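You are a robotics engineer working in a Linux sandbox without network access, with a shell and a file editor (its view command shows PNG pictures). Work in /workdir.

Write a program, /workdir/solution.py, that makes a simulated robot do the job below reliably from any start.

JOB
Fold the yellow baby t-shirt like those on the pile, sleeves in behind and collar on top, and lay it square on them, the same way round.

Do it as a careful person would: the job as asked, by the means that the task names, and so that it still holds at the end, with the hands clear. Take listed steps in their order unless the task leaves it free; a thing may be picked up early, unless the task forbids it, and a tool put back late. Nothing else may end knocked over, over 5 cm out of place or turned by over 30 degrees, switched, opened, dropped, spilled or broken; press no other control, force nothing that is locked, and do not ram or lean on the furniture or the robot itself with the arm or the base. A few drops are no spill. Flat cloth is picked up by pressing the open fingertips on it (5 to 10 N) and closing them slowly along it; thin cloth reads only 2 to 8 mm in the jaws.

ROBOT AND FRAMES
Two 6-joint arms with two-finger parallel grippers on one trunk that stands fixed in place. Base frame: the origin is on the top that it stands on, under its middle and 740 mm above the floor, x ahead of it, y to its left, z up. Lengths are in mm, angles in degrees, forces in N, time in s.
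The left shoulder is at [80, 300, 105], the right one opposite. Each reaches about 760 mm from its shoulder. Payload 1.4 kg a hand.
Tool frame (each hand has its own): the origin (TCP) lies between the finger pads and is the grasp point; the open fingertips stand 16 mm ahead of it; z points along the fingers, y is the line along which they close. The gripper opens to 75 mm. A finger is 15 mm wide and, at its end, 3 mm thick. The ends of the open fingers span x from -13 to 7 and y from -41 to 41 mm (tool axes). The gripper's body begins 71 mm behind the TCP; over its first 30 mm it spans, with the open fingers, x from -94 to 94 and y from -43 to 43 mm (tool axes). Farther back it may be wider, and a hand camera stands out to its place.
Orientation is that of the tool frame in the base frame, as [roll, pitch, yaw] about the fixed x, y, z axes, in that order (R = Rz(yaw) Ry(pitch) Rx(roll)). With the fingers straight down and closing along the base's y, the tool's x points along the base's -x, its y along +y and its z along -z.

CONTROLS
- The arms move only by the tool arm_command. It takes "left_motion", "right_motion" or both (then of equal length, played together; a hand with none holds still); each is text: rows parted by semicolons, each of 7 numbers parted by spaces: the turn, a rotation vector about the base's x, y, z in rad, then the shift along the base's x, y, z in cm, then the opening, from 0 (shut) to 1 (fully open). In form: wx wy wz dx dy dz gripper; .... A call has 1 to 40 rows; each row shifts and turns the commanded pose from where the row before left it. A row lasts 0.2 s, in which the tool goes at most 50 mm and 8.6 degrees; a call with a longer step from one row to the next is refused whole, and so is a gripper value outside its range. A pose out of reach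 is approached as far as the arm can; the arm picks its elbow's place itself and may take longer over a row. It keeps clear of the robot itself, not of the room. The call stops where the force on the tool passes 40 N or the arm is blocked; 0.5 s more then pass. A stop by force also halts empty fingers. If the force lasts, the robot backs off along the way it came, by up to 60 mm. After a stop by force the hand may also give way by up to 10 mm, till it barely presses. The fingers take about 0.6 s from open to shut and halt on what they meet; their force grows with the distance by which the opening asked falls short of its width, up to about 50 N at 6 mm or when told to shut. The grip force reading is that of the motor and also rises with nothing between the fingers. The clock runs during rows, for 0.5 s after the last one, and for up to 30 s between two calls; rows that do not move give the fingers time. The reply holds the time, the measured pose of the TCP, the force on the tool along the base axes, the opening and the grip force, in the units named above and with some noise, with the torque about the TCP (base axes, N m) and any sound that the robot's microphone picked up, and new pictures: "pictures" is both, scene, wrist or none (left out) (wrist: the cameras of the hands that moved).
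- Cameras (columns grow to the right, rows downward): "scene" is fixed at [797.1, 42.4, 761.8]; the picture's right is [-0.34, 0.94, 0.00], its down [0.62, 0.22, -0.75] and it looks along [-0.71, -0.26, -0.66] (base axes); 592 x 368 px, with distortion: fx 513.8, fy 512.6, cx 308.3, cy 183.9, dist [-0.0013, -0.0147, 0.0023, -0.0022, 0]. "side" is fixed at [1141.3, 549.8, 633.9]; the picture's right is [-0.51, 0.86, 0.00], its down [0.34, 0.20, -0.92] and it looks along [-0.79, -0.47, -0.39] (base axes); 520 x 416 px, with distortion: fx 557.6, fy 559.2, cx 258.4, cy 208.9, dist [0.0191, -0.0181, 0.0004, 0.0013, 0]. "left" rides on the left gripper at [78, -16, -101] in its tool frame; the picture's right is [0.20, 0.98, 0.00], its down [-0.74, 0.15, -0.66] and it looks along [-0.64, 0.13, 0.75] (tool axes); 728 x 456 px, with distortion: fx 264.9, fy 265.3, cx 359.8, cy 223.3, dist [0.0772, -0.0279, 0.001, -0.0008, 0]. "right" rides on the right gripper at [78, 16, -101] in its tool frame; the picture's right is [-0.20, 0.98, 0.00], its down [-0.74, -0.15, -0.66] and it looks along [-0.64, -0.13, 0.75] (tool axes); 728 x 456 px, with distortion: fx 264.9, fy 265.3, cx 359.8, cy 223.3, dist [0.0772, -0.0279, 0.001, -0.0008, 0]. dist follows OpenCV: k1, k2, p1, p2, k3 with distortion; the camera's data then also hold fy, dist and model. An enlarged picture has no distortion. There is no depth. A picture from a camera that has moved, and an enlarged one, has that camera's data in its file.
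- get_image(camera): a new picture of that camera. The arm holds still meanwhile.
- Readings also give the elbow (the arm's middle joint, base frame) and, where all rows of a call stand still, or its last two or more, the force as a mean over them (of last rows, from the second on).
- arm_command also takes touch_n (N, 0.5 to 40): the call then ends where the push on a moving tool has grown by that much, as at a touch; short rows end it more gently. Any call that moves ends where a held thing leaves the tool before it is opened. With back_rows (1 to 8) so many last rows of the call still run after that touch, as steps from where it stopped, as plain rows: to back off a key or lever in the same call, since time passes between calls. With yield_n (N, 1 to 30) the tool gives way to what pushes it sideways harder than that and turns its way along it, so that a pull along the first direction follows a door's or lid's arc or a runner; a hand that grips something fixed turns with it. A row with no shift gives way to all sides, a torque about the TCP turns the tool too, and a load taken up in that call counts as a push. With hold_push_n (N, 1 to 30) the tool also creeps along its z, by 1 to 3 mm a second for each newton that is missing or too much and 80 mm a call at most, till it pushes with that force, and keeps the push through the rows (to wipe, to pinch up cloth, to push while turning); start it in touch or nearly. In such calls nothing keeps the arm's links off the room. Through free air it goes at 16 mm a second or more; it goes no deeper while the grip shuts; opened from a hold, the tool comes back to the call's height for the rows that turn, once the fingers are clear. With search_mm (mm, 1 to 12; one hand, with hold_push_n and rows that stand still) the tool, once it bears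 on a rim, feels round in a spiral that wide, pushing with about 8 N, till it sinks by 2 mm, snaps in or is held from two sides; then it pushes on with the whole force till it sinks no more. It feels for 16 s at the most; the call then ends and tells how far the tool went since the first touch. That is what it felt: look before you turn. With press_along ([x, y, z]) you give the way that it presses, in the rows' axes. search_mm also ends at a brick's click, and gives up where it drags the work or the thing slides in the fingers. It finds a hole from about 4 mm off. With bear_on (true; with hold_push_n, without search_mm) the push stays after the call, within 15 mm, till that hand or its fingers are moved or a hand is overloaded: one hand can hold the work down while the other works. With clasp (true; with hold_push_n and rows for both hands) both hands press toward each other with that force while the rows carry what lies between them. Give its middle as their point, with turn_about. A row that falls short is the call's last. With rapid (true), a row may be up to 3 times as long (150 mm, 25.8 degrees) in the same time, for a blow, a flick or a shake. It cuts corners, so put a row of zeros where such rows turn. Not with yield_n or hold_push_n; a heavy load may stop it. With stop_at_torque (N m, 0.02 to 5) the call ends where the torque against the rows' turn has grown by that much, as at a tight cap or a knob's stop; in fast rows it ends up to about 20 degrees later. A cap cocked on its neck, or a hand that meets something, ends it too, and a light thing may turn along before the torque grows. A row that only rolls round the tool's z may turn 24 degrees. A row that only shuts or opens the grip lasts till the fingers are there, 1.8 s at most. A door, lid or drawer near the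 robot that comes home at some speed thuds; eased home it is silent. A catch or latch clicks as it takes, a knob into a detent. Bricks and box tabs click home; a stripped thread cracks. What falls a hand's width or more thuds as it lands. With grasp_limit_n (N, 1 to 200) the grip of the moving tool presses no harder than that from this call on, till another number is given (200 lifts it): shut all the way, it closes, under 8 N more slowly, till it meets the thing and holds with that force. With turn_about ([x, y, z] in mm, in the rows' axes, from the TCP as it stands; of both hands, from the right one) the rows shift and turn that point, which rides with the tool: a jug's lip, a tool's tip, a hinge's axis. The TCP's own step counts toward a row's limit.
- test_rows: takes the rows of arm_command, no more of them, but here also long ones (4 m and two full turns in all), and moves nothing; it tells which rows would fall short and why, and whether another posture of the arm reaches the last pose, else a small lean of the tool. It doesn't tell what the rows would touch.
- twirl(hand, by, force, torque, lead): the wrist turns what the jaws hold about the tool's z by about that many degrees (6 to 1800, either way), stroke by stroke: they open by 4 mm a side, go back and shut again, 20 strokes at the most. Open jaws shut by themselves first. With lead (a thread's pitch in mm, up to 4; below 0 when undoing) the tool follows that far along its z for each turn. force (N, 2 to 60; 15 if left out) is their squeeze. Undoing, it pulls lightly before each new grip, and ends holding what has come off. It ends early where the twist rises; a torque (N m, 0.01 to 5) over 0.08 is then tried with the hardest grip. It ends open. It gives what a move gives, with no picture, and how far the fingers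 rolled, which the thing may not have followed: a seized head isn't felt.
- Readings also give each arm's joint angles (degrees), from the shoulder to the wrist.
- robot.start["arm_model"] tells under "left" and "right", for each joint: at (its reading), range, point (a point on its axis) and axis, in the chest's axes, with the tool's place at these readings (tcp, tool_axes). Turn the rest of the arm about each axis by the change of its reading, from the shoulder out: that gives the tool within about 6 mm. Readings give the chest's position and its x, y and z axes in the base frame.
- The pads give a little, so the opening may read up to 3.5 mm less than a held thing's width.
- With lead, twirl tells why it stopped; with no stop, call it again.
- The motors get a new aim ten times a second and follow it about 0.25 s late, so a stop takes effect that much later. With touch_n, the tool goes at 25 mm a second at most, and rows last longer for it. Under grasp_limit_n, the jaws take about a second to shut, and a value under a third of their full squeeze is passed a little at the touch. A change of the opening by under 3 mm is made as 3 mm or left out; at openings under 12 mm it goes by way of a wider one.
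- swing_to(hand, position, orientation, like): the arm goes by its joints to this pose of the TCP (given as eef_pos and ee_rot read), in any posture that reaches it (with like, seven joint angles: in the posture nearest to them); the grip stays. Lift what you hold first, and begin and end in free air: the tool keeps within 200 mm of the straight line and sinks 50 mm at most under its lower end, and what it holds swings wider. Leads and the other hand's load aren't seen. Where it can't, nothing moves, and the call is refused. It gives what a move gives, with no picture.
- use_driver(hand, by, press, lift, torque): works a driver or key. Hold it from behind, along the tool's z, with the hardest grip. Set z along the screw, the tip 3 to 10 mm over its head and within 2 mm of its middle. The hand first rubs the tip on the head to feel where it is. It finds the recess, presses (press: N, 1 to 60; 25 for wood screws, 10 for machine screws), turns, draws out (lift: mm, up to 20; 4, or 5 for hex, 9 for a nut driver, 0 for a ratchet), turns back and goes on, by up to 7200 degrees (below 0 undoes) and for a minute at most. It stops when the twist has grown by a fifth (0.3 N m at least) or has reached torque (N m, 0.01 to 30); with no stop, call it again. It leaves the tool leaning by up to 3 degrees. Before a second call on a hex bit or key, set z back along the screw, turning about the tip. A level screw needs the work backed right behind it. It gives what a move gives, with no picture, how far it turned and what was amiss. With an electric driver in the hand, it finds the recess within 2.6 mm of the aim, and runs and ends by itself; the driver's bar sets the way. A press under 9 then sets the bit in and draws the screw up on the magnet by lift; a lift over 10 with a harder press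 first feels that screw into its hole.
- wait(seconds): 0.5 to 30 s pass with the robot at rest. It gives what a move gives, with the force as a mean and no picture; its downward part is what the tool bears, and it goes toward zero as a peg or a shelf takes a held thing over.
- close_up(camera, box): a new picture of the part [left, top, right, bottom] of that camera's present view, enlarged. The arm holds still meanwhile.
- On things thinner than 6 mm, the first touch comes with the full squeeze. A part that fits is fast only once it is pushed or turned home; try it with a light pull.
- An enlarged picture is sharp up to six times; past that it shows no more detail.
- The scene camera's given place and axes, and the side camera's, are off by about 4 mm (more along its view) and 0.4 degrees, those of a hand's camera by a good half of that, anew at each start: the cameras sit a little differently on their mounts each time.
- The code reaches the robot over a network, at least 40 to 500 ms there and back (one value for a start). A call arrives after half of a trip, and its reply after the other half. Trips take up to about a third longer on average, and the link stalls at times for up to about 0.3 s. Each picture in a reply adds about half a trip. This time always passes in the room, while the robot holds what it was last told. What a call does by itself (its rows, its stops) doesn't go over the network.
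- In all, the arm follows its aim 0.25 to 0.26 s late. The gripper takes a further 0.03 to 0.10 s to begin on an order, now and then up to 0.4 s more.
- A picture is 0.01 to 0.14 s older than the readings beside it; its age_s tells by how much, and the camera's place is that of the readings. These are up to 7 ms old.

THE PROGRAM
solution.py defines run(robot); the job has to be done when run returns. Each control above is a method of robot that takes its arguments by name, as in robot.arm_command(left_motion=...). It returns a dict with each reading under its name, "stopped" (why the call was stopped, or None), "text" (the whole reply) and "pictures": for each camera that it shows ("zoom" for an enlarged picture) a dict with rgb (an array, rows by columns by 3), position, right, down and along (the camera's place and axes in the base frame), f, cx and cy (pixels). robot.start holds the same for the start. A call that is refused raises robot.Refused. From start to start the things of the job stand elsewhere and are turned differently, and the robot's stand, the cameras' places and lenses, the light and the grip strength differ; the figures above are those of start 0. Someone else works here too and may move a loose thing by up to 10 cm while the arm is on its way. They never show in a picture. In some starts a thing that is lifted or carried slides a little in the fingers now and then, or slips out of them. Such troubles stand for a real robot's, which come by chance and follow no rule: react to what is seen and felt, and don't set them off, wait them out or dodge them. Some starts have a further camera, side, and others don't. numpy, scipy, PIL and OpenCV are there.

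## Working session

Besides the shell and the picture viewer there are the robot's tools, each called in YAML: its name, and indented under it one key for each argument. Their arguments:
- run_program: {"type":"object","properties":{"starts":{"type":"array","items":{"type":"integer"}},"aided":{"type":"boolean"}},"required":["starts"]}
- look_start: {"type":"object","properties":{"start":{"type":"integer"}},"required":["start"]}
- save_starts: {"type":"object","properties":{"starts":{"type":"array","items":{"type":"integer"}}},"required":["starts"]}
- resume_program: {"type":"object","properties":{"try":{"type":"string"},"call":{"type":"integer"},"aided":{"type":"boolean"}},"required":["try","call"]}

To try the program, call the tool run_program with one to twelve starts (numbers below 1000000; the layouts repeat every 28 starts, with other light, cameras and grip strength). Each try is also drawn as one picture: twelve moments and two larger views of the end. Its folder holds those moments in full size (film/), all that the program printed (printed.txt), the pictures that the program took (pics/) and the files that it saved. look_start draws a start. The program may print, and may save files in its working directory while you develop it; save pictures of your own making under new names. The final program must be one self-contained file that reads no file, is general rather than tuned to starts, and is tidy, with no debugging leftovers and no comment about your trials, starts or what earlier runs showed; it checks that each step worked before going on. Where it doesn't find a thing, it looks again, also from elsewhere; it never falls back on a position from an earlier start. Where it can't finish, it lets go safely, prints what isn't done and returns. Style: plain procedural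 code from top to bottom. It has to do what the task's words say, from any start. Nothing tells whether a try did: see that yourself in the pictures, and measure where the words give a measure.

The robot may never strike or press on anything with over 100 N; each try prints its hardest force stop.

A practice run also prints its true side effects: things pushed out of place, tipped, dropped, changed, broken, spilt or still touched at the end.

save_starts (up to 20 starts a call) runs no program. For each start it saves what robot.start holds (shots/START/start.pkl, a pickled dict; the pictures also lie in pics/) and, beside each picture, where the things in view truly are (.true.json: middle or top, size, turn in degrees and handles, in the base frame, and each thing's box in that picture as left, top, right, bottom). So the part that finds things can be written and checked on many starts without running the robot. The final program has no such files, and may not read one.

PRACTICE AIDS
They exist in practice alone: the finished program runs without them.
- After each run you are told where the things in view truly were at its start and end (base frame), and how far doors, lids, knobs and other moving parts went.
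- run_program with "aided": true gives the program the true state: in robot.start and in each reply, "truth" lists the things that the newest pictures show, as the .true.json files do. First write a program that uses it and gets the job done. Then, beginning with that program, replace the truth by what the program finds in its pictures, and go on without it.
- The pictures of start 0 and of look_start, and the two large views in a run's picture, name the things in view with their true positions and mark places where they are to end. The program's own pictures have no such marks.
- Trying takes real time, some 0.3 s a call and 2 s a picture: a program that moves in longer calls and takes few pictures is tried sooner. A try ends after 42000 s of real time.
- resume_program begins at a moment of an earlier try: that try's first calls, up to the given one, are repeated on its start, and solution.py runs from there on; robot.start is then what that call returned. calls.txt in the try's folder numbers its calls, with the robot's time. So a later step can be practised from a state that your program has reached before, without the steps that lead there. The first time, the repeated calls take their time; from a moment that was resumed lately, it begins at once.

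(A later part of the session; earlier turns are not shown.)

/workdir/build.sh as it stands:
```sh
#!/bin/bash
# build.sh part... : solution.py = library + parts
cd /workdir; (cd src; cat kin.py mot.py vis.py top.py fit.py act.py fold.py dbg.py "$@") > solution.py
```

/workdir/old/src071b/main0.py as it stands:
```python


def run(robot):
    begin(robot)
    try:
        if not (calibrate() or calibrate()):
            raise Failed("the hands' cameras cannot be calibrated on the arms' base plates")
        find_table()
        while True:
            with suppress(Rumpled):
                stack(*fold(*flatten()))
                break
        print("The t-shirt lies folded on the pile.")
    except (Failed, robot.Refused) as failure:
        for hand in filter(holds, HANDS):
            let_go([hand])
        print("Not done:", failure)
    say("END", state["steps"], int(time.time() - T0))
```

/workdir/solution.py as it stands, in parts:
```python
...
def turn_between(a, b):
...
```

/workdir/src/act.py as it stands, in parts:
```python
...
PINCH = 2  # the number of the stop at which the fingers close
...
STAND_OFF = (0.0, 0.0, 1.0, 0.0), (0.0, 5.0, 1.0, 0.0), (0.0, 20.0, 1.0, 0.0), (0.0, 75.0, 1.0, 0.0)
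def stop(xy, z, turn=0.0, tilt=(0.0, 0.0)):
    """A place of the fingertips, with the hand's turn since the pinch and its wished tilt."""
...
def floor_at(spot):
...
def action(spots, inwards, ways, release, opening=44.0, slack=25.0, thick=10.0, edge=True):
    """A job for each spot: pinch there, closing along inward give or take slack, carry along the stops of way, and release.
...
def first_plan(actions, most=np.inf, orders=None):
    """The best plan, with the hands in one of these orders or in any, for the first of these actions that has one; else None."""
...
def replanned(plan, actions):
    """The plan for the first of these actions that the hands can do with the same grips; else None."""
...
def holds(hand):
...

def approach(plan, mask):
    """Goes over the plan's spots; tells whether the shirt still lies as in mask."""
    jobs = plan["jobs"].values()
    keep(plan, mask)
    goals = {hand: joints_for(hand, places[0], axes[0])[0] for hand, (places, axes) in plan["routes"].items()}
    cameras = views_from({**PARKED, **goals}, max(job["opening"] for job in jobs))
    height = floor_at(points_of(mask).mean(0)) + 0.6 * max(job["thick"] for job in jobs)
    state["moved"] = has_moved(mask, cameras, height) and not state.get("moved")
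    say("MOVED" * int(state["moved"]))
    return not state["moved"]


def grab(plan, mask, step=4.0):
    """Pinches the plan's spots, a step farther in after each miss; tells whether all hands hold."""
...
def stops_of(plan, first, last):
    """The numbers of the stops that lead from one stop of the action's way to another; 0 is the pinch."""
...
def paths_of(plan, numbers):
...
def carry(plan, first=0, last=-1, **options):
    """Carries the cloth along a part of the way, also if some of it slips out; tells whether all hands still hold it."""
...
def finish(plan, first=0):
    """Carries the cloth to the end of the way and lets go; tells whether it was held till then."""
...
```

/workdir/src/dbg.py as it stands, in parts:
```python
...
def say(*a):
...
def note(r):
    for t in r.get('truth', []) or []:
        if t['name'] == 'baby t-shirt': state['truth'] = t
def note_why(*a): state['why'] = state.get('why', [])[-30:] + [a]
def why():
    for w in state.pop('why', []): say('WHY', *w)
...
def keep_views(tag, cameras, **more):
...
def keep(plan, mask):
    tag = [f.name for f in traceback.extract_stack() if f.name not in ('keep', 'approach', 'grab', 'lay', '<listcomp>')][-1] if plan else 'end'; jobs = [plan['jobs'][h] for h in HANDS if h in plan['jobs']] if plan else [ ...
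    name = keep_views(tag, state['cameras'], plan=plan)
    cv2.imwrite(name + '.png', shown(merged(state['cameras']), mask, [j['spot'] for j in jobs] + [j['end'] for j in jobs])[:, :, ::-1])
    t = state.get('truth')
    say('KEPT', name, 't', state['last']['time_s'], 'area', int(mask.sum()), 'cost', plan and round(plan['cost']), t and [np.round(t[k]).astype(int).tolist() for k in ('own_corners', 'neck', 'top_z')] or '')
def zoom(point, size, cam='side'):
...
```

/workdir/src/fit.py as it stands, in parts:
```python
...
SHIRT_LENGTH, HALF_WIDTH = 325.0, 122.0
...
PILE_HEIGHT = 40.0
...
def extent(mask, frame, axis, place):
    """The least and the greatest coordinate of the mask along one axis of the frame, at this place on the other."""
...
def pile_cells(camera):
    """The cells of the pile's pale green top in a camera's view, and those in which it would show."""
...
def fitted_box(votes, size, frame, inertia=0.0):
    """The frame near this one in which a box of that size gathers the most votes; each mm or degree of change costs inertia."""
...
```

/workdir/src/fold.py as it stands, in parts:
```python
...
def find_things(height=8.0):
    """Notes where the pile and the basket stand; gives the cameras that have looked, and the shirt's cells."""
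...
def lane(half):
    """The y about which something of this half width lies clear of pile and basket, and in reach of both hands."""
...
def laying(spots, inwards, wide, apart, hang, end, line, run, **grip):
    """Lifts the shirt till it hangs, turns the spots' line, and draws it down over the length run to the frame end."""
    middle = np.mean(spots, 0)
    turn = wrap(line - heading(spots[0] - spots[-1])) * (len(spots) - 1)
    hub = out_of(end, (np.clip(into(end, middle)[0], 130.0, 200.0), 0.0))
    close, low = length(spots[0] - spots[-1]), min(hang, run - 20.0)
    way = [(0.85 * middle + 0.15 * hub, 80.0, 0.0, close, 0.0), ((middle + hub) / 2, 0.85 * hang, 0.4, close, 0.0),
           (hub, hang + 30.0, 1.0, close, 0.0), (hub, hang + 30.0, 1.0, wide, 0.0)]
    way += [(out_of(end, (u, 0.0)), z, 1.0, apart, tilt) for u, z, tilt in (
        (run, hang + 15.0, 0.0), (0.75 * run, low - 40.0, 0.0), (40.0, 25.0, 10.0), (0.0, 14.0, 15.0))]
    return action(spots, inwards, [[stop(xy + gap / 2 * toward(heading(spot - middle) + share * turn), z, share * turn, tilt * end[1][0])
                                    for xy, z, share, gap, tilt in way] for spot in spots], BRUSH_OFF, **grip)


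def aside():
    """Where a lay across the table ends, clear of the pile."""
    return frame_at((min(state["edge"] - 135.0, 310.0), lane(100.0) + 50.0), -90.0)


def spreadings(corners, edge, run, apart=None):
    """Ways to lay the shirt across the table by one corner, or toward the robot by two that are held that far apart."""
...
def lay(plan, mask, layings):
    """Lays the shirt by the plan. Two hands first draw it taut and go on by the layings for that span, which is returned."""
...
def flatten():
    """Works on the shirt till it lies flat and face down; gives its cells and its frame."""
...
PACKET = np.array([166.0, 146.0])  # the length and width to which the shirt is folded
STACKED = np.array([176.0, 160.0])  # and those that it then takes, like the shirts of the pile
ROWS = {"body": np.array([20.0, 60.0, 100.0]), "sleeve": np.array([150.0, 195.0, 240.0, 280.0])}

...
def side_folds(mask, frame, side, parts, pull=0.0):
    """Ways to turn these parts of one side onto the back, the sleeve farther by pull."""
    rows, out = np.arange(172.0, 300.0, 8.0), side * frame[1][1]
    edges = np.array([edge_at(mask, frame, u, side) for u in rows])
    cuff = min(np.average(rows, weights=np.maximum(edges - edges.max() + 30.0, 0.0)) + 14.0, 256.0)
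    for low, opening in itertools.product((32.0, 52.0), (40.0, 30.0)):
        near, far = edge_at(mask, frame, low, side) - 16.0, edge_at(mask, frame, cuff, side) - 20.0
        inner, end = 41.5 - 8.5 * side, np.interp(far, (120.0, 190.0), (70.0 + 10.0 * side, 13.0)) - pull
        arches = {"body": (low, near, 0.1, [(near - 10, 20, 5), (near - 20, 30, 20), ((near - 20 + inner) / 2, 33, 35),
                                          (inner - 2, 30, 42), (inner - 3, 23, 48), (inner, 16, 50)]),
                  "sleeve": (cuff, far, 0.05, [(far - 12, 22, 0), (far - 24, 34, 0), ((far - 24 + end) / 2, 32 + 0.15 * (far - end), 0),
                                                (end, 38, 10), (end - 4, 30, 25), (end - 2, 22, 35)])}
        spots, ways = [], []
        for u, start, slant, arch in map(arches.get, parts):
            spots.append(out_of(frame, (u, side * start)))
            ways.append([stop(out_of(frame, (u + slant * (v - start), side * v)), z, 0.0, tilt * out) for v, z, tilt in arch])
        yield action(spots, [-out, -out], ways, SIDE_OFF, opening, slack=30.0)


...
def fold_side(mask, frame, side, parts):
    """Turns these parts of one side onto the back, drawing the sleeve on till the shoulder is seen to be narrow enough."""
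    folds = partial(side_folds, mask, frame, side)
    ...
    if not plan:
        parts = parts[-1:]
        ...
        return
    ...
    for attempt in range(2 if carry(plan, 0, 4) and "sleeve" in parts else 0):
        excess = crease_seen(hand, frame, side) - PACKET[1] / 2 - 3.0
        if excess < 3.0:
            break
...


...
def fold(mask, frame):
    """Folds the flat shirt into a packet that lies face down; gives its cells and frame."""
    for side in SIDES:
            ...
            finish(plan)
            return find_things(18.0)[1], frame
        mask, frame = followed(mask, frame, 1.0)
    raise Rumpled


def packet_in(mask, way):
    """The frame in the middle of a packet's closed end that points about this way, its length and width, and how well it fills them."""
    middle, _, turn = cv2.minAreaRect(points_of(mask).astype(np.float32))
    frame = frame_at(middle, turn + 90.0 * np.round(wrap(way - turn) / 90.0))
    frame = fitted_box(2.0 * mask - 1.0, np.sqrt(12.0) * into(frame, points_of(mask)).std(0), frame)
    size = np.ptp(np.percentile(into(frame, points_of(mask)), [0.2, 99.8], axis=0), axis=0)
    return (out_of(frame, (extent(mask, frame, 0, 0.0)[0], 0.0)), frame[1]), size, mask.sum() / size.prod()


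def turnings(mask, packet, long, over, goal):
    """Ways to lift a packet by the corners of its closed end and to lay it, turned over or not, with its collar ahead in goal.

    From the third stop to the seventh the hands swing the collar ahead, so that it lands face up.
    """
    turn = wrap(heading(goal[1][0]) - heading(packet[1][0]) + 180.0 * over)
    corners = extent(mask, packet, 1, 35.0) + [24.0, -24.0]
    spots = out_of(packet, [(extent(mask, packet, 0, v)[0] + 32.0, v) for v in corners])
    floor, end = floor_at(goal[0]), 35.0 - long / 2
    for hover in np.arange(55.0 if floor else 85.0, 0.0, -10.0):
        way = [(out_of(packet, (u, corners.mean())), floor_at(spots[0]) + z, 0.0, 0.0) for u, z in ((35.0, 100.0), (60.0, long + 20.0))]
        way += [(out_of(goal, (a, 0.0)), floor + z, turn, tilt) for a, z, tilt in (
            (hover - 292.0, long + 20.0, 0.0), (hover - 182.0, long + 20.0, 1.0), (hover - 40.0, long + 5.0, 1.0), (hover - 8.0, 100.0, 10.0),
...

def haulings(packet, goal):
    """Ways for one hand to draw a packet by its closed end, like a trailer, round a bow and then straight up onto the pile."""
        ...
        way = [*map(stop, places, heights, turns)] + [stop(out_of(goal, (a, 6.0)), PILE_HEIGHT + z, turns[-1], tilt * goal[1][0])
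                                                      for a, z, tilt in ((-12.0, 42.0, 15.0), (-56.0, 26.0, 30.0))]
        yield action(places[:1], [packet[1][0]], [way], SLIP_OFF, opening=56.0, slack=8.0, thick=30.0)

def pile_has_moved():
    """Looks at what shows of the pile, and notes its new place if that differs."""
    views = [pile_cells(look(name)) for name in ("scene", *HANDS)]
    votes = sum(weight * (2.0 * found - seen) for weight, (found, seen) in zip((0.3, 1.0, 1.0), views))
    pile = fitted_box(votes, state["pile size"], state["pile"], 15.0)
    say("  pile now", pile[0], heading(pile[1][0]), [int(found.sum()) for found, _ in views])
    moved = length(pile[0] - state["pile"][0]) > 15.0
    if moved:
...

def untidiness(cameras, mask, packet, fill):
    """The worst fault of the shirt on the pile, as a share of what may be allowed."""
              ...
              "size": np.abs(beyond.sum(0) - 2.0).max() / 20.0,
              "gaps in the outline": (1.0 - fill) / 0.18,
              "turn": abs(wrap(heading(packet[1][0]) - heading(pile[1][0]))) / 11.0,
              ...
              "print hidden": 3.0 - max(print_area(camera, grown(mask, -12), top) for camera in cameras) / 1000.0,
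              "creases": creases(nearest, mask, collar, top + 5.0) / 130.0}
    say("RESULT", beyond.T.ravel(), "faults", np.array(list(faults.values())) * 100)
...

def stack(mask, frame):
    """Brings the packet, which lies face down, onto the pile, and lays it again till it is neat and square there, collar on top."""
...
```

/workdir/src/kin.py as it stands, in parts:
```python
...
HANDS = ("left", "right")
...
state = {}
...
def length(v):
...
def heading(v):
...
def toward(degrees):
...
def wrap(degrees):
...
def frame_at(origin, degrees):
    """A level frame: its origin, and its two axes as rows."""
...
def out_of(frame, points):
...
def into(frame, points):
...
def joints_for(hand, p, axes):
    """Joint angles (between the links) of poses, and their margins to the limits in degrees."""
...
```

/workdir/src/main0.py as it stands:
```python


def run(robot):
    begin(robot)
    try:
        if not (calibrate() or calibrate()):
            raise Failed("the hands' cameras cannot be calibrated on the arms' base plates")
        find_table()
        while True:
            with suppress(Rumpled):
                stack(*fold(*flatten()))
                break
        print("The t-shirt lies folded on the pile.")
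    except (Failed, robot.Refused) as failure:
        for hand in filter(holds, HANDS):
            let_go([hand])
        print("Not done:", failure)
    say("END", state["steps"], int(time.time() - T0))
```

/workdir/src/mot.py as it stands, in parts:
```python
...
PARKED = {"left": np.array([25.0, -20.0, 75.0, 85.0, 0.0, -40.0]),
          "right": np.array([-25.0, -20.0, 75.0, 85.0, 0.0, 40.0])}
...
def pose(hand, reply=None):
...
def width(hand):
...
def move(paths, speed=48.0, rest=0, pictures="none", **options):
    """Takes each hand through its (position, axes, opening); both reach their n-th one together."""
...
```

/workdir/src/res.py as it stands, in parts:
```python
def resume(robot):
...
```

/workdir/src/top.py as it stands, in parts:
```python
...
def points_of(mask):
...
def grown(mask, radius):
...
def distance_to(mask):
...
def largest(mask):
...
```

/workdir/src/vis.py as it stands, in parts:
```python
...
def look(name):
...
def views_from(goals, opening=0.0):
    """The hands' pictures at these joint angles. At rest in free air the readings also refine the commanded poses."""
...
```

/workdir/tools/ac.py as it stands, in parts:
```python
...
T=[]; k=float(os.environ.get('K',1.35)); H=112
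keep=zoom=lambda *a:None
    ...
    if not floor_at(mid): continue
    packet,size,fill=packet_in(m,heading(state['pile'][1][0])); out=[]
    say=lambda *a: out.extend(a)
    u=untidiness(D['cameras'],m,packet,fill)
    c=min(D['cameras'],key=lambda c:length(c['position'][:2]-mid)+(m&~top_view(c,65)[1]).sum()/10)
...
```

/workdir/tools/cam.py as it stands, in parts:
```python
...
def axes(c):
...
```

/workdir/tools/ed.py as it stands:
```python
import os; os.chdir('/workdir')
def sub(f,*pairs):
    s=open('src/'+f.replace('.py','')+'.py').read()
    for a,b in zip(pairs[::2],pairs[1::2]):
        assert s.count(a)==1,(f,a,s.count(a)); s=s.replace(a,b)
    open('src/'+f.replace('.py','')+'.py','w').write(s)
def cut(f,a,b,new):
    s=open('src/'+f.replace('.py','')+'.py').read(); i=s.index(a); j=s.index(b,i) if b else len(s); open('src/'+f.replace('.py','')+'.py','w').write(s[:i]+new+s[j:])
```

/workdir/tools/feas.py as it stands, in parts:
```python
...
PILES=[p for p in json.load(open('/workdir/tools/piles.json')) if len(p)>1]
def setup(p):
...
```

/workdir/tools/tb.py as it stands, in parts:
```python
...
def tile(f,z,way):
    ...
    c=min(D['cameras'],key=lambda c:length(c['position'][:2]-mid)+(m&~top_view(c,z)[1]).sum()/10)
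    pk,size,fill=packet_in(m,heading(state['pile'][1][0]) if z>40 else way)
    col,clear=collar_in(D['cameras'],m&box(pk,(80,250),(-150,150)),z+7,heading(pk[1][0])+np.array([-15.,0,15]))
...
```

```bash
cd /workdir; cat tools/mkres.py tools/lab.sh tools/lab2.sh tools/mock.py; cut -c1-300 src/res.py; cat src/e31.py
```

```text
# mkres.py RUN/topNN : writes src/res.py with the state of that moment, for resumed experiments
exec(open('/workdir/tools/L.py').read())
D=load(sys.argv[1]); s=D['state']
open('/workdir/src/res.py','w').write('''
def resume(robot):
    begin(robot); note(robot.start)
    state['errors'] = {h: np.array(e) for h, e in %r.items()}
    state['grey'] = {h: np.array(e) for h, e in %r.items()}
    state.update(edge=%r, farthest=%r, pile=frame_at(%r, %r)); state['pile size'] = np.array(%r)
'''%({h:e.round(3).tolist() for h,e in s['errors'].items()},{c['hand']:c['grey'].tolist() for c in D['cameras']},float(s['edge']),float(s['farthest']),s['pile'][0].tolist(),float(heading(s['pile'][1][0])),s['pile size'].tolist()))
#!/bin/bash
cd /workdir; r=$(ls runs | tail -1)
grep -A1 'PUSH\|^[A-JL-Z]\|edges\|held e' runs/$r/log.txt | grep -v '^--\|KEPT\|w0.0/[34]. *$' | sed 's/ real[0-9]*//; s/F\[[^]]*\] //g; s/\.\([] ]\)/\1/g; s/  */ /g' | cut -c1-170
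R=195 Z=10 python3 tools/fv.py 5 0.95 $r/top; python3 tools/mont.py view/b.png 3 600 runs/$r/pics/*zoom*.png; python3 tools/cat2.py
#!/bin/bash
cd /workdir; r=$(ls runs | tail -1)
grep '^AT\|^RESULT\|!!' runs/$r/log.txt | cut -c1-200
python3 - runs/$r <<'P'
exec(open('/workdir/tools/L.py').read())
d=sys.argv[1]; T=[cv2.resize(cv2.imread(f)[:,:,::-1],None,fx=380/cv2.imread(f).shape[0],fy=380/cv2.imread(f).shape[0]) for f in sorted(glob.glob(d+'/pics/*zoom.png'))]
T=[t[:,(t.shape[1]-470)//2:][:,:470] for t in T]
D=load(sorted(glob.glob(d+'/top*end.pkl'))[-1][5:-4]); c=min(D['cameras'],key=lambda c:length(c['position'][:2]-state['pile'][0]))
im=np.clip(top_view(c,65)[0]*140,0,255).astype(np.uint8); pb=box(state['pile'],(-85,85),(-79,79)); im[pb&~grown(pb,-1)]=(0,0,255); q=cell(state['pile'][0])
T.append(cv2.resize(im[q[0]-119:q[0]+119,q[1]-147:q[1]+147][::-1,::-1],(470,380),interpolation=cv2.INTER_CUBIC)); montage(T,3)
P
"""Kinematic stand-in for the robot, to catch code errors and bad poses."""
import sys, pickle, os, runpy, numpy as np, cv2
sys.path.insert(0,'/workdir/tools'); sys.path.insert(0,'/workdir/src')
import kin, cam as C
from scipy.spatial.transform import Rotation as Rot
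R=[(0,122),(195,122),(195,162),(250,190),(295,103),(325,43),(315,0)]
SHIRT=np.array(R+[(u,-v) for u,v in R[::-1]],float)
def clipv(P,lo,hi): return np.c_[P[:,0],np.clip(P[:,1],lo,hi)]
X0,YC=[float(v) for v in os.environ.get('PLACE','160,-56').split(',')]
F=np.array([X0,YC]); D=np.array([0,0])
SCENES=[np.array([(200,-300),(400,-250),(350,-100),(220,-150.)]),np.c_[390-np.minimum(SHIRT[:,0],230),SHIRT[:,1]-130],np.c_[290+SHIRT[:,1],15-np.minimum(SHIRT[:,0],200)],SHIRT+F,clipv(SHIRT,-200,75)+F+D,clipv(SHIRT,-73,73)+F+D,np.c_[np.maximum(SHIRT[:,0],167),clipv(SHIRT,-77,77)[:,1]]+F+D]
class Mock:
    class Refused(Exception): pass
    def __init__(s,n,poly=None):
        s.start=pickle.load(open(f'/workdir/shots/{n}/start.pkl','rb')); s.t=0; s.held=0; s.rng=np.random.default_rng(n)
        s.p={h:np.array(s.start[h+'_eef_pos']) for h in kin.HANDS}; s.R={h:Rot.from_euler('xyz',s.start[h+'_ee_rot'],degrees=True).as_matrix() for h in kin.HANDS}
        s.p0=dict(s.p); s.R0=dict(s.R); s.w={h:75. for h in kin.HANDS}; s.place(); s.calls=0; s.scene=int(os.environ.get('SCENE',0)); s.holding=False
        import json,glob
        s.pile=[t for f in glob.glob(f'/workdir/shots/{n}/pics/*.true.json') for t in json.load(open(f))['things'] if t['name'].startswith('folded') and t['centre'][2]>20]
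    def place(s):
        a=s.rng.normal(0,12); s.M=kin.rot('z',a)[:2,:2]; s.o=np.array([150,-130])+s.rng.normal(0,10,2)
    def truth(s):
        w=lambda p:(list(s.M@np.array(p,float)+s.o)+[2.])
        return [dict(name='baby t-shirt',own_corners=[[*SCENES[min(s.scene,len(SCENES)-1)][i],2.] for i in (0,-1,3,-4)],neck=w((320,0)),centre=w((160,0)),lies_open=0.7,top_z=10)]+s.pile[:1]
    def pic(s,name):
        c=dict(s.start['pictures'][name])
        if name in s.p:
            T=s.R[name]@s.R0[name].T; c['position']=s.p[name]+T@(c['position']-s.p0[name])
            for k in('right','down','along'): c[k]=T@c[k]
        H,W=c['rgb'].shape[:2]; im=np.full((H,W,3),(130,126,118),np.uint8)
        def fill(P,z,col):
            P=np.concatenate([np.linspace(a,b,12) for a,b in zip(P,np.roll(P,-1,0))]); uv=C.project(c,np.c_[P,np.full(len(P),z)]); uv=uv[uv[:,0]>-5e3]
            if len(uv)>2: cv2.fillPoly(im,[uv.astype(np.int32)],col)
        for t in s.pile[:1]: fill(np.array([(-74,-80),(74,-80),(74,80),(-74,80)])@kin.rot('z',t['yaw'])[:2,:2].T+t['centre'][:2],40,(145,158,128))
        for t in s.pile[:1]: fill(np.array([(-20,40),(20,40),(20,46),(-20,46)])@kin.rot('z',t['yaw'])[:2,:2].T+t['centre'][:2],40,(95,104,84))
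        fill(SCENES[min(s.scene,len(SCENES)-1)],5,(190,150,70)); c['rgb']=im; return c
    def reply(s,pics=()):
        r=dict(stopped=None,text='',time_s=s.t,pictures={n:s.pic(n) for n in pics},truth=s.truth())
        for h in s.p: r.update({h+'_eef_pos':list(s.p[h]),h+'_ee_rot':list(Rot.from_matrix(s.R[h]).as_euler('xyz',degrees=True)),h+'_width':s.w[h],h+'_wrist_force':[0,0,0],h+'_grip_force':10})
        return r
    def arm_command(s,left_motion=None,right_motion=None,pictures='none',rapid=False,**kw):
        M={h:np.array([[float(v) for v in r.split()] for r in m.split(';')]) for h,m in(('left',left_motion),('right',right_motion)) if m}
        n={len(m) for m in M.values()}; assert len(n)==1 and max(n)<=40; n=max(n); k=3 if rapid else 1; s.calls+=1; st=None; warn={}
        for i in range(n):
            for h,m in M.items():
                r=m[i]; assert np.linalg.norm(r[3:6])<=5*k+1e-3 and np.linalg.norm(r[:3])<=0.1501*k and 0<=r[6]<=1,(h,r)
                s.p[h]=s.p[h]+r[3:6]*10; s.R[h]=Rot.from_rotvec(r[:3]).as_matrix()@s.R[h]; s.w[h]=max(r[6]*75,4.0*s.holding)
                q,mg=G['joints_for'](h,*G['offset'](h,s.p[h],s.R[h],1))
                mg=mg.min()
                if mg<-1.5: warn[h,'joint']=(i,q.round(),round(mg),s.p[h].round())
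                rm=G['room_for'](h,*G['offset'](h,s.p[h],s.R[h],1))[0].min()
                if rm<min(mg,0)-1: warn[h,'self']=(i,round(rm*2+10),s.p[h].round())
                b=G['arm_balls'](h,q)
                if (b[0][17:,2]-b[1][17:]).min()<0: warn[h,'table']=(i,s.p[h].round())
            g=G['gaps'](*[G['arm_balls'](h,G['joints_for'](h,s.p[h],s.R[h])[0]) for h in s.p]).min()
            if g<5: warn['arms']=(i,round(g),s.p['left'].round(),s.p['right'].round())
        if 'hold_push_n' in kw:
            s.scene+=1; s.holding=True
            for h in M: s.w[h]=4.0
        if s.holding: s.held+=n*0.2+0.7
        if min(s.w[h] for h in M)>10: s.holding=False
        for k,v in warn.items(): print('WARN call',s.calls,k,v)
        s.t+=n*0.2+0.7
        r=s.reply({'none':[],'wrist':list(M),'scene':['scene'],'both':['scene']+list(M)}[pictures]); r['stopped']=st; return r
    def get_image(s,camera): return dict(pictures={camera:s.pic(camera)},text='',stopped=None,truth=s.truth())
    def close_up(s,camera,box):
        c=s.pic(camera); l,t,r,b=box; k=c['rgb'].shape[1]/(r-l); c['rgb']=cv2.resize(c['rgb'][int(t):int(b),int(l):int(r)],None,fx=k,fy=k)
        c['f']*=k; c['cx']=(c['cx']-l)*k; c['cy']=(c['cy']-t)*k; c.pop('fy'); c.pop('dist'); return dict(pictures={'zoom':c},text='',stopped=None)
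    def wait(s,seconds): s.t+=seconds; return s.reply()
if __name__=='__main__':
    os.makedirs('/tmp/mock',exist_ok=True); os.chdir('/tmp/mock'); os.system('rm -f /tmp/mock/*')
    G={}; exec(open('/workdir/solution.py').read(),G); G['OFF']={h:np.zeros(15) for h in kin.HANDS}; G['calibrate']=lambda:True
    for n in sys.argv[1:]:
        m=Mock(int(n)); G['run'](m); print('mock',n,'t',round(m.t),'held',round(m.held),'calls',m.calls)

def resume(robot):
    begin(robot); note(robot.start)
    state['errors'] = {h: np.array(e) for h, e in {'left': [-0.36, 0.552, 0.546, 2.201, 1.11, 1.675, 12.407, -1.143, -4.24, 0.201, 0.005, 0.008, 0.795, -0.629, -3.113], 'right': [0.074, 0.647, 0.552, -2.642, -1.125, -1.249, -7.501, 2.142, -0.304, 0.032, -0.095, -0.014, 0.564, 0.309, -6.038]}.items()
    state['grey'] = {h: np.array(e) for h, e in {'right': [151.0, 149.0, 140.0], 'left': [147.0, 141.0, 133.0]}.items()}
    state.update(edge=421.0, farthest=725.0, pile=frame_at([227.68753098466465, 219.13333530495737], -179.62413216288368)); state['pile size'] = np.array([161.01431659936645, 151.65993840514798])
HOVERS = (60.0,)
def tell(tag):
    t = state.get('truth'); say("AT", tag, "neck", into(state["pile"], t['neck'][:2]), round(t['neck'][2]), "corners", [(*into(state["pile"], c[:2]).round().astype(int).tolist(), round(c[2])) for c in t['own_corners']], t['top_z'])

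def run(robot):
    resume(robot); goal = state["pile"]; goal = (out_of(goal, (-11.0, 0.0)), goal[1])
    cameras, mask = find_things(18.0); packet, size, fill = packet_in(mask, 0.0); say("PACKET", packet[0], heading(packet[1][0]), size, fill)
    plan = first_plan(turnings(mask, packet, size[0], goal, True))
    if not grab(plan, mask): return
    carry(plan, 0, 3, rest=2)
    carry(plan, 3, 6, speed=140.0, pictures="scene"); tell("landed"); zoom(at(goal[0], 80), 260)
    carry(plan, 6, 7, pictures="scene"); tell("down"); zoom(at(goal[0], 80), 260)
    carry(plan, 7, 10, pictures="scene"); tell("arc"); zoom(at(goal[0], 60), 220)
    finish(plan, 10)
    cameras, mask = find_things(58.0); keep(None, mask); zoom(at(goal[0], 50), 200); tell("end")
    say("RESULT", np.percentile(into(state["pile"], points_of(mask)), [0.2, 99.8], axis=0).T.ravel(), collar_in(cameras, mask, 65.0, [heading(goal[1][0])])[1])
```

```bash
cd /workdir; cat > /tmp/e.py <<'E'
exec(open('/workdir/tools/ed.py').read())
sub('fold','(70.0 + 10.0 * side, 13.0)','(73.0 + 13.0 * side, 16.0 + 3.0 * side)','- PACKET[1] / 2 - 3.0','- PACKET[1] / 2 - 5.0 - 2.0 * side',
'0.15 * hub, 80.0, 0.0, close','0.15 * hub, 80.0 + 4.0 * floor_at(middle), 0.0, close',
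'into a packet that lies face down; gives its cells and frame.','into a packet that lies face down; gives the frame in which it lay.',
'            return find_things(18.0)[1], frame\n','            return frame\n',
'((-12.0, 42.0, 15.0), (-56.0, 26.0, 30.0))','((-46.0, 42.0, 20.0), (-58.0, 26.0, 30.0))',
'def pile_has_moved():\n    """Looks at what shows of the pile, and notes its new place if that differs."""\n    views = [pile_cells(look(name)) for name in ("scene", *HANDS)]\n',
'def pile_has_moved(least):\n    """Looks at what shows of the pile, and notes its new place if that differs by this much."""\n    cameras = [look(name) for name in ("scene", *HANDS)]\n    keep_views("pile", cameras)\n',
'zip((0.3, 1.0, 1.0), views)','zip((0.3, 1.0, 1.0), map(pile_cells, cameras))','[int(found.sum()) for found, _ in views])','state.get("piles"))','state["pile"][0]) > 15.0','state["pile"][0]) > least',
'def untidiness(cameras, mask, packet, fill):','def untidiness(cameras, mask, packet, size):','(1.0 - fill) / 0.18','(1.0 - mask.sum() / size.prod()) / 0.18',
'top + 5.0) / 130.0}','top + 5.0) / 130.0,\n              "pile uncovered": distance_to(mask)[largest(pile_cells(nearest)[0] & grown(mask, 40))].max(initial=0.0) / 24.0}')
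cut('fold','def packet_in','def turnings','''def packet_in(mask, way):
    """The frame in the middle of a packet's closed end that points about this way, and its length and width."""
    middle, _, turn = cv2.minAreaRect(points_of(mask).astype(np.float32))
    frame = frame_at(middle, turn + 90.0 * np.round(wrap(way - turn) / 90.0))
    frame = fitted_box(2.0 * mask - 1.0, np.sqrt(12.0) * into(frame, points_of(mask)).std(0), frame)
    size = np.ptp(np.percentile(into(frame, points_of(mask)), [0.2, 99.8], axis=0), axis=0)
    return (out_of(frame, (extent(mask, frame, 0, 0.0)[0], 0.0)), frame[1]), size


def find_packet(floor, way):
    """Makes sure that the shirt, which lies at this height, is still a packet; gives the cameras and its cells, frame and size."""
    cameras, mask = find_things(floor + 18.0)
    packet, size = packet_in(mask, way)
    say("PACKET", packet[0], heading(packet[1][0]), size, mask.sum() / size.prod())
    if mask.sum() < 0.78 * size.prod() or (np.abs(size - (PACKET + STACKED) / 2) > (35.0, 28.0)).any():
        keep(None, mask)
        raise Rumpled
    return cameras, mask, packet, size


''')
cut('fold','def stack(',None,'''def swing_down(plan):
    carry(plan, 3, 7, speed=149.5)
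    finish(plan, 7)


def turn_over(frame):
    """Lays the packet face up on the table; gives its length."""
    for attempt in range(3):
        _, mask, packet, size = find_packet(0.0, heading(frame[1][0]))
        long = np.clip(SHIRT_LENGTH - 4.0 - into(frame, packet[0])[0], size[0], size[0] + 15.0)
        ways = partial(turnings, mask, packet, long, True, frame_at((min(state["edge"] - 145.0, 310.0), lane(110.0)), TURNED))
        plan = first_plan(ways(), 180.0) or first_plan(ways())
        if plan and grab(plan, mask):
            carry(plan, 0, 3, rest=2)
            swing_down(plan)
            return long
    raise Rumpled


def carry_to_pile(plan, ways, pause, least):
    """Carries the packet to this stop of its way, and after the pile if that has moved; gives the plan that then holds."""
    if carry(plan, 0, pause, rest=2) and pile_has_moved(least):
        plan = replanned(plan, ways(state["pile"])) or plan
        move(paths_of(plan, stops_of(plan, 0, pause)[-1:]), rest=3)
    return plan


def square_up(place):
    """Pushes the pile's top shirt back by its closed end if it has been drawn from this place."""
    pile, end = state["pile"], -state["pile size"][0] / 2 - 6.0
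    back = into(pile, place[0])[0]
    way = [stop(out_of(pile, (end + u, 0.0)), PILE_HEIGHT - 16.0, 0.0, 30.0 * pile[1][0]) for u in (-25.0, back, back - 25.0)]
    plan = 8.0 < back < 45.0 and first_plan([action([way[0][:2]], pile[1][:1], [way], STAND_OFF, 0.0, slack=90.0, thick=60.0, edge=False)])
    say("SQUARE", back, plan and plan["cost"])
    if plan:
        go_over(plan)
        if move(paths_of(plan, [PINCH - 1, PINCH + 2])) and move(paths_of(plan, stops_of(plan, 1, 2)), speed=10.0):
            state["pile"] = out_of(pile, (back, 0.0)), pile[1]
        finish(plan, 2)


def stack(long):
    """Brings the packet onto the pile, by one hand where two do not reach, and lays it again till it is neat and square there."""
    floor, way = 0.0, TURNED
    cameras, mask, packet, size = find_packet(floor, way)
    for good_enough in (0.8, 0.85, 1.0):
        long, place = max(size[0] - 8.0, long - 5.0), state["pile"]
        ways = partial(turnings, mask, packet, long, False)
        lift = first_plan(ways(place), 180.0) or first_plan(ways(place))
        plan = lift or not floor and first_plan(haulings(packet, place))
        if not plan:
            break
        if grab(plan, mask):
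            if lift:
                swing_down(carry_to_pile(plan, ways, 3, 15.0))
            else:
                finish(carry_to_pile(plan, partial(haulings, packet), -2, 8.0), -2)
                square_up(place)
            floor, way = PILE_HEIGHT, heading(state["pile"][1][0])
        cameras, mask, packet, size = find_packet(floor, way)
        allowed = min(0.85 + state["steps"] / 300.0, good_enough if lift and size[1] < STACKED[1] + 8.0 else 1.0)
        if floor and untidiness(cameras, mask, packet, size) < allowed:
            return
    raise Rumpled
''')
sub('fold','ROWS = {"body"','TURNED = 168.0  # the way in which its collar points once it is turned over\nROWS = {"body"')
cut('act','def approach','    height = floor_at','''def go_over(plan):
    """Takes the hands over the plan's spots; gives their cameras."""
    goals = {hand: joints_for(hand, places[0], axes[0])[0] for hand, (places, axes) in plan["routes"].items()}
    return views_from({**PARKED, **goals}, max(job["opening"] for job in plan["jobs"].values()))


def approach(plan, mask):
    """Goes over the plan's spots; tells whether the shirt still lies as in mask."""
    keep(plan, mask)
    jobs, cameras = plan["jobs"].values(), go_over(plan)
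''')
sub('main0','stack(*fold(*flatten()))','stack(turn_over(fold(*flatten())))')
sub('dbg',"state['truth'] = t\n","state['truth'] = t\n        if t['name'].startswith('folded'): state.setdefault('piles', {})[int(t['centre'][2] > 20)] = [int(v) for v in (*t['centre'][:2], t['yaw'])]\n",
"for k in ('own_corners', 'neck', 'top_z')] or '')","for k in ('own_corners', 'neck', 'top_z')] or '', state.get('piles', ''))")
E
python3 /tmp/e.py; sed -i 's/packet,size,fill=/packet,size=/; s/pk,size,fill=/pk,size=/; s/packet,fill)/packet,size)/' tools/*.py
python3 tools/mkres.py 071_start175/top11
cat > src/e33.py <<'E'

def carry_to_pile(plan, ways, pause, least):
    carry(plan, 0, 11, pictures="scene"); say("AT", into(state["pile"], pose("right")[0][:2]), state["piles"])
    for i in (11, 12):
        carry(plan, i, i + 1, pictures="both"); say("AT", into(state["pile"], pose("right")[0][:2]), state["piles"])
    (p, axes, o), p0 = paths_of(plan, stops_of(plan, 13, 14))["right"][-1], pose("right")[0]
    for s in (0.25, 0.5, 0.75, 1.0):
        move({"right": [(p0 + s * (p - p0), axes, o)]}, pictures="both"); say("AT", into(state["pile"], pose("right")[0][:2]), state["piles"])
    if pile_has_moved(least):
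        plan = replanned(plan, ways(state["pile"])) or plan
        move(paths_of(plan, stops_of(plan, 0, pause)[-1:]), rest=3, pictures="both"); say("AT", state["piles"])
    return plan

def run(robot):
    resume(robot)
    with suppress(Rumpled):
        stack(166.0)
    say("END", state["piles"])
E
cat > /tmp/t.py <<'E'
exec(open('/workdir/tools/feas.py').read())
import multiprocessing as mp
def job(p):
    setup(p); out=[p[0]]
    pl=first_plan(spreadings([(state['pile'][0], toward(0.0), 180.0)],False,250.)); out+=[pl and (round(pl['cost']),*pl['jobs'])]
    if p[2]<0:
        place=state['pile']; state['pile']=(out_of(place,(-25,0)),place[1]); pile=state['pile']; end=-86.; back=25.
        way = [stop(out_of(pile, (end + u, 0.0)), PILE_HEIGHT - 16.0, 0.0, 30.0 * pile[1][0]) for u in (-25.0, back, back - 25.0)]
        pl=first_plan([action([way[0][:2]], pile[1][:1], [way], STAND_OFF, 0.0, slack=90.0, thick=60.0, edge=False)])
        out+=[pl['cost'],pl['jobs']['right']['marks'],(pl['routes']['right'][1][5]*100).T.round().tolist()]
    return out
for o in mp.Pool(2).map(job,[p for p in PILES if p[0] in (0,4,7,10,11,12,14,19,24,26)]): print(*o)
E
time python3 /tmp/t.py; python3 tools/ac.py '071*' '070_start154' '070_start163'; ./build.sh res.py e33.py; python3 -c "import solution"
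```

```text
0 (18, 'right')
4 (23, 'left')
7 (19, 'right') 4.280257541467133 [2, 4, 5, 6] [[-88.0, 9.0, -47.0], [10.0, 99.0, 0.0], [46.0, -4.0, -88.0]]
10 (20, 'left')
11 (21, 'left')
12 (20, 'left')
14 (17, 'right') 3.7891342346828085 [2, 4, 5, 6] [[88.0, -4.0, 47.0], [-4.0, -100.0, -3.0], [47.0, 0.0, -88.0]]
19 (18, 'right') 4.011179004098179 [2, 4, 5, 6] [[87.0, -12.0, 47.0], [-12.0, -99.0, -2.0], [47.0, -4.0, -88.0]]
24 (21, 'left')
26 (21, 'right')
13
real	0m13.685s
user	0m26.691s
sys	0m0.094s
```

View /workdir/view/a.png

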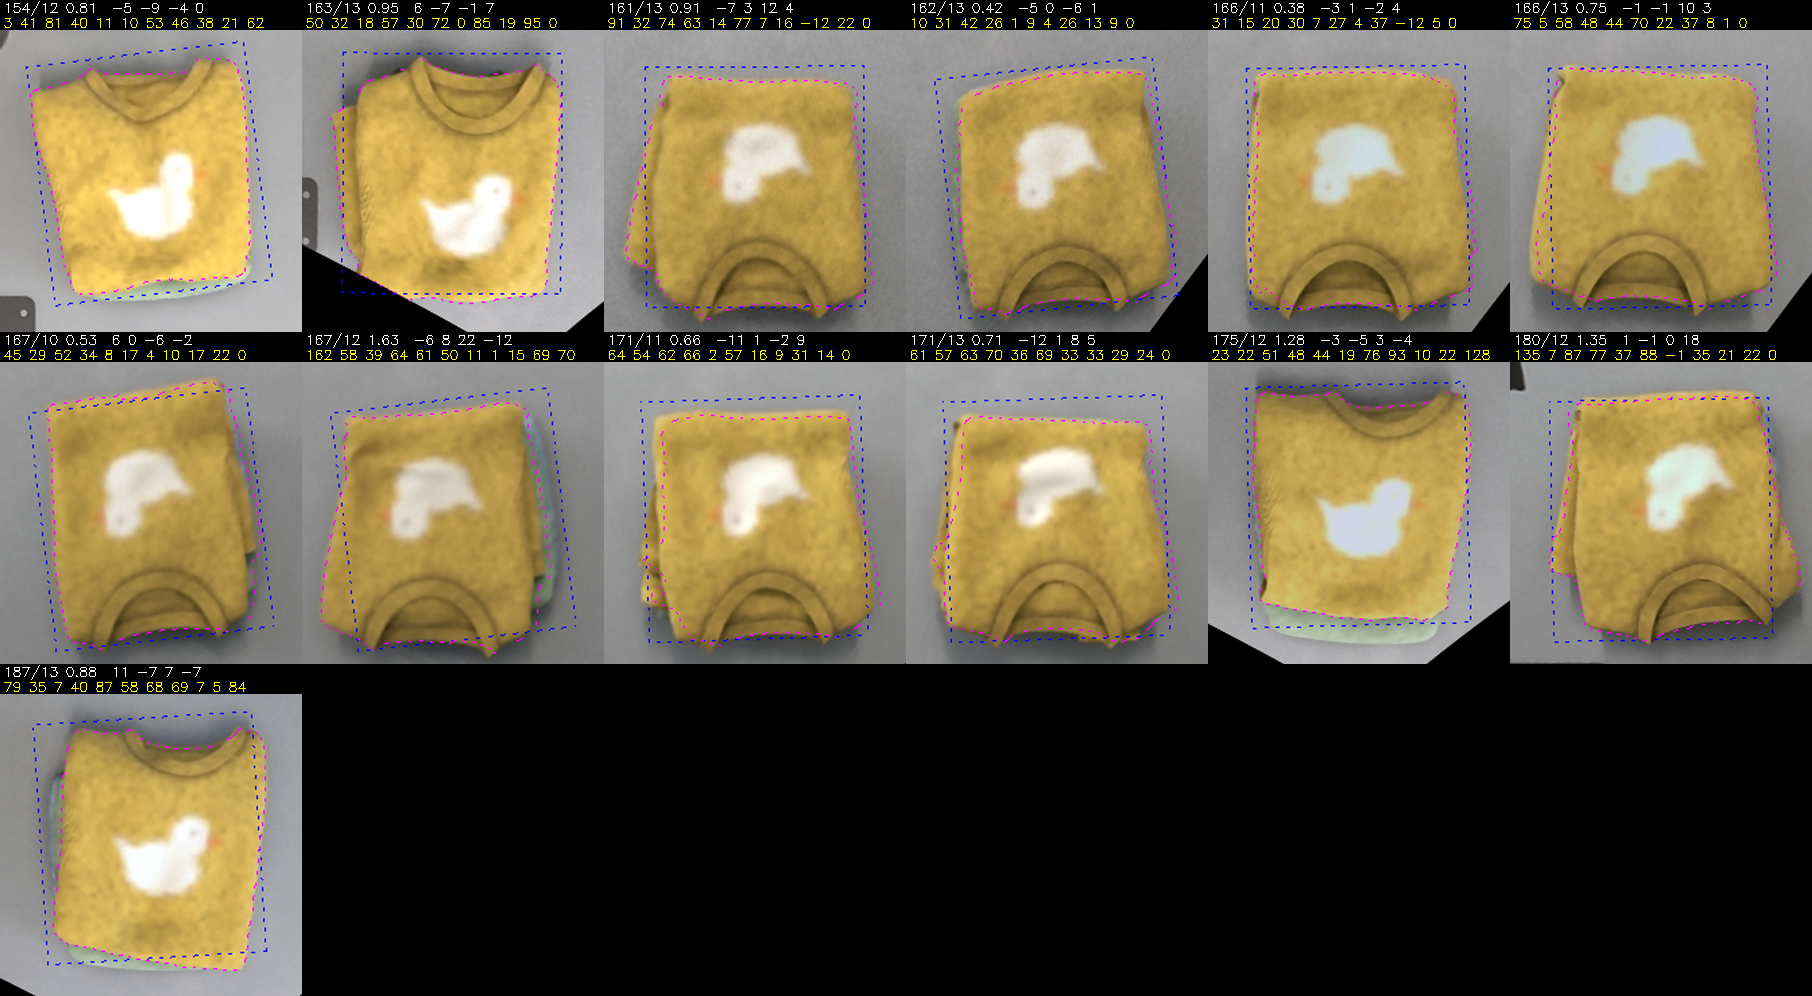

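```bash
cd /workdir; cat > src/e34.py <<'E'

plain_carry = carry_to_pile
def carry_to_pile(plan, ways, pause, least):
    if pause == 3: return plain_carry(plan, ways, pause, least)
    def tell(): say("AT", into(state["pile"], pose("right")[0][:2]), state.get("piles"))
    carry(plan, 0, 12, pictures="wrist"); tell()
    carry(plan, 12, 13, pictures="wrist"); tell()
    (p, axes, o), (p0, axes0, _) = paths_of(plan, stops_of(plan, 13, 14))["right"][-1], paths_of(plan, stops_of(plan, 12, 13))["right"][-1]
    for s in (0.4, 0.7, 1.0):
        move({"right": [(p0 + s * (p - p0), Rotation.from_rotvec(s * turn_between(axes0, axes)).as_matrix() @ axes0, o)]}, pictures="wrist"); tell()
    if pile_has_moved(least):
        plan = replanned(plan, ways(state["pile"])) or plan
        move(paths_of(plan, stops_of(plan, 0, pause)[-1:]), rest=3, pictures="wrist"); tell()
    return plan
E
sed -i 's/^LIMIT = .*/LIMIT = 3900/' src/dbg.py; ./build.sh e34.py main0.py; python3 -c "import solution"; python3 -m pyflakes solution.py 2>/dev/null | head
```

```text
(no output)
```

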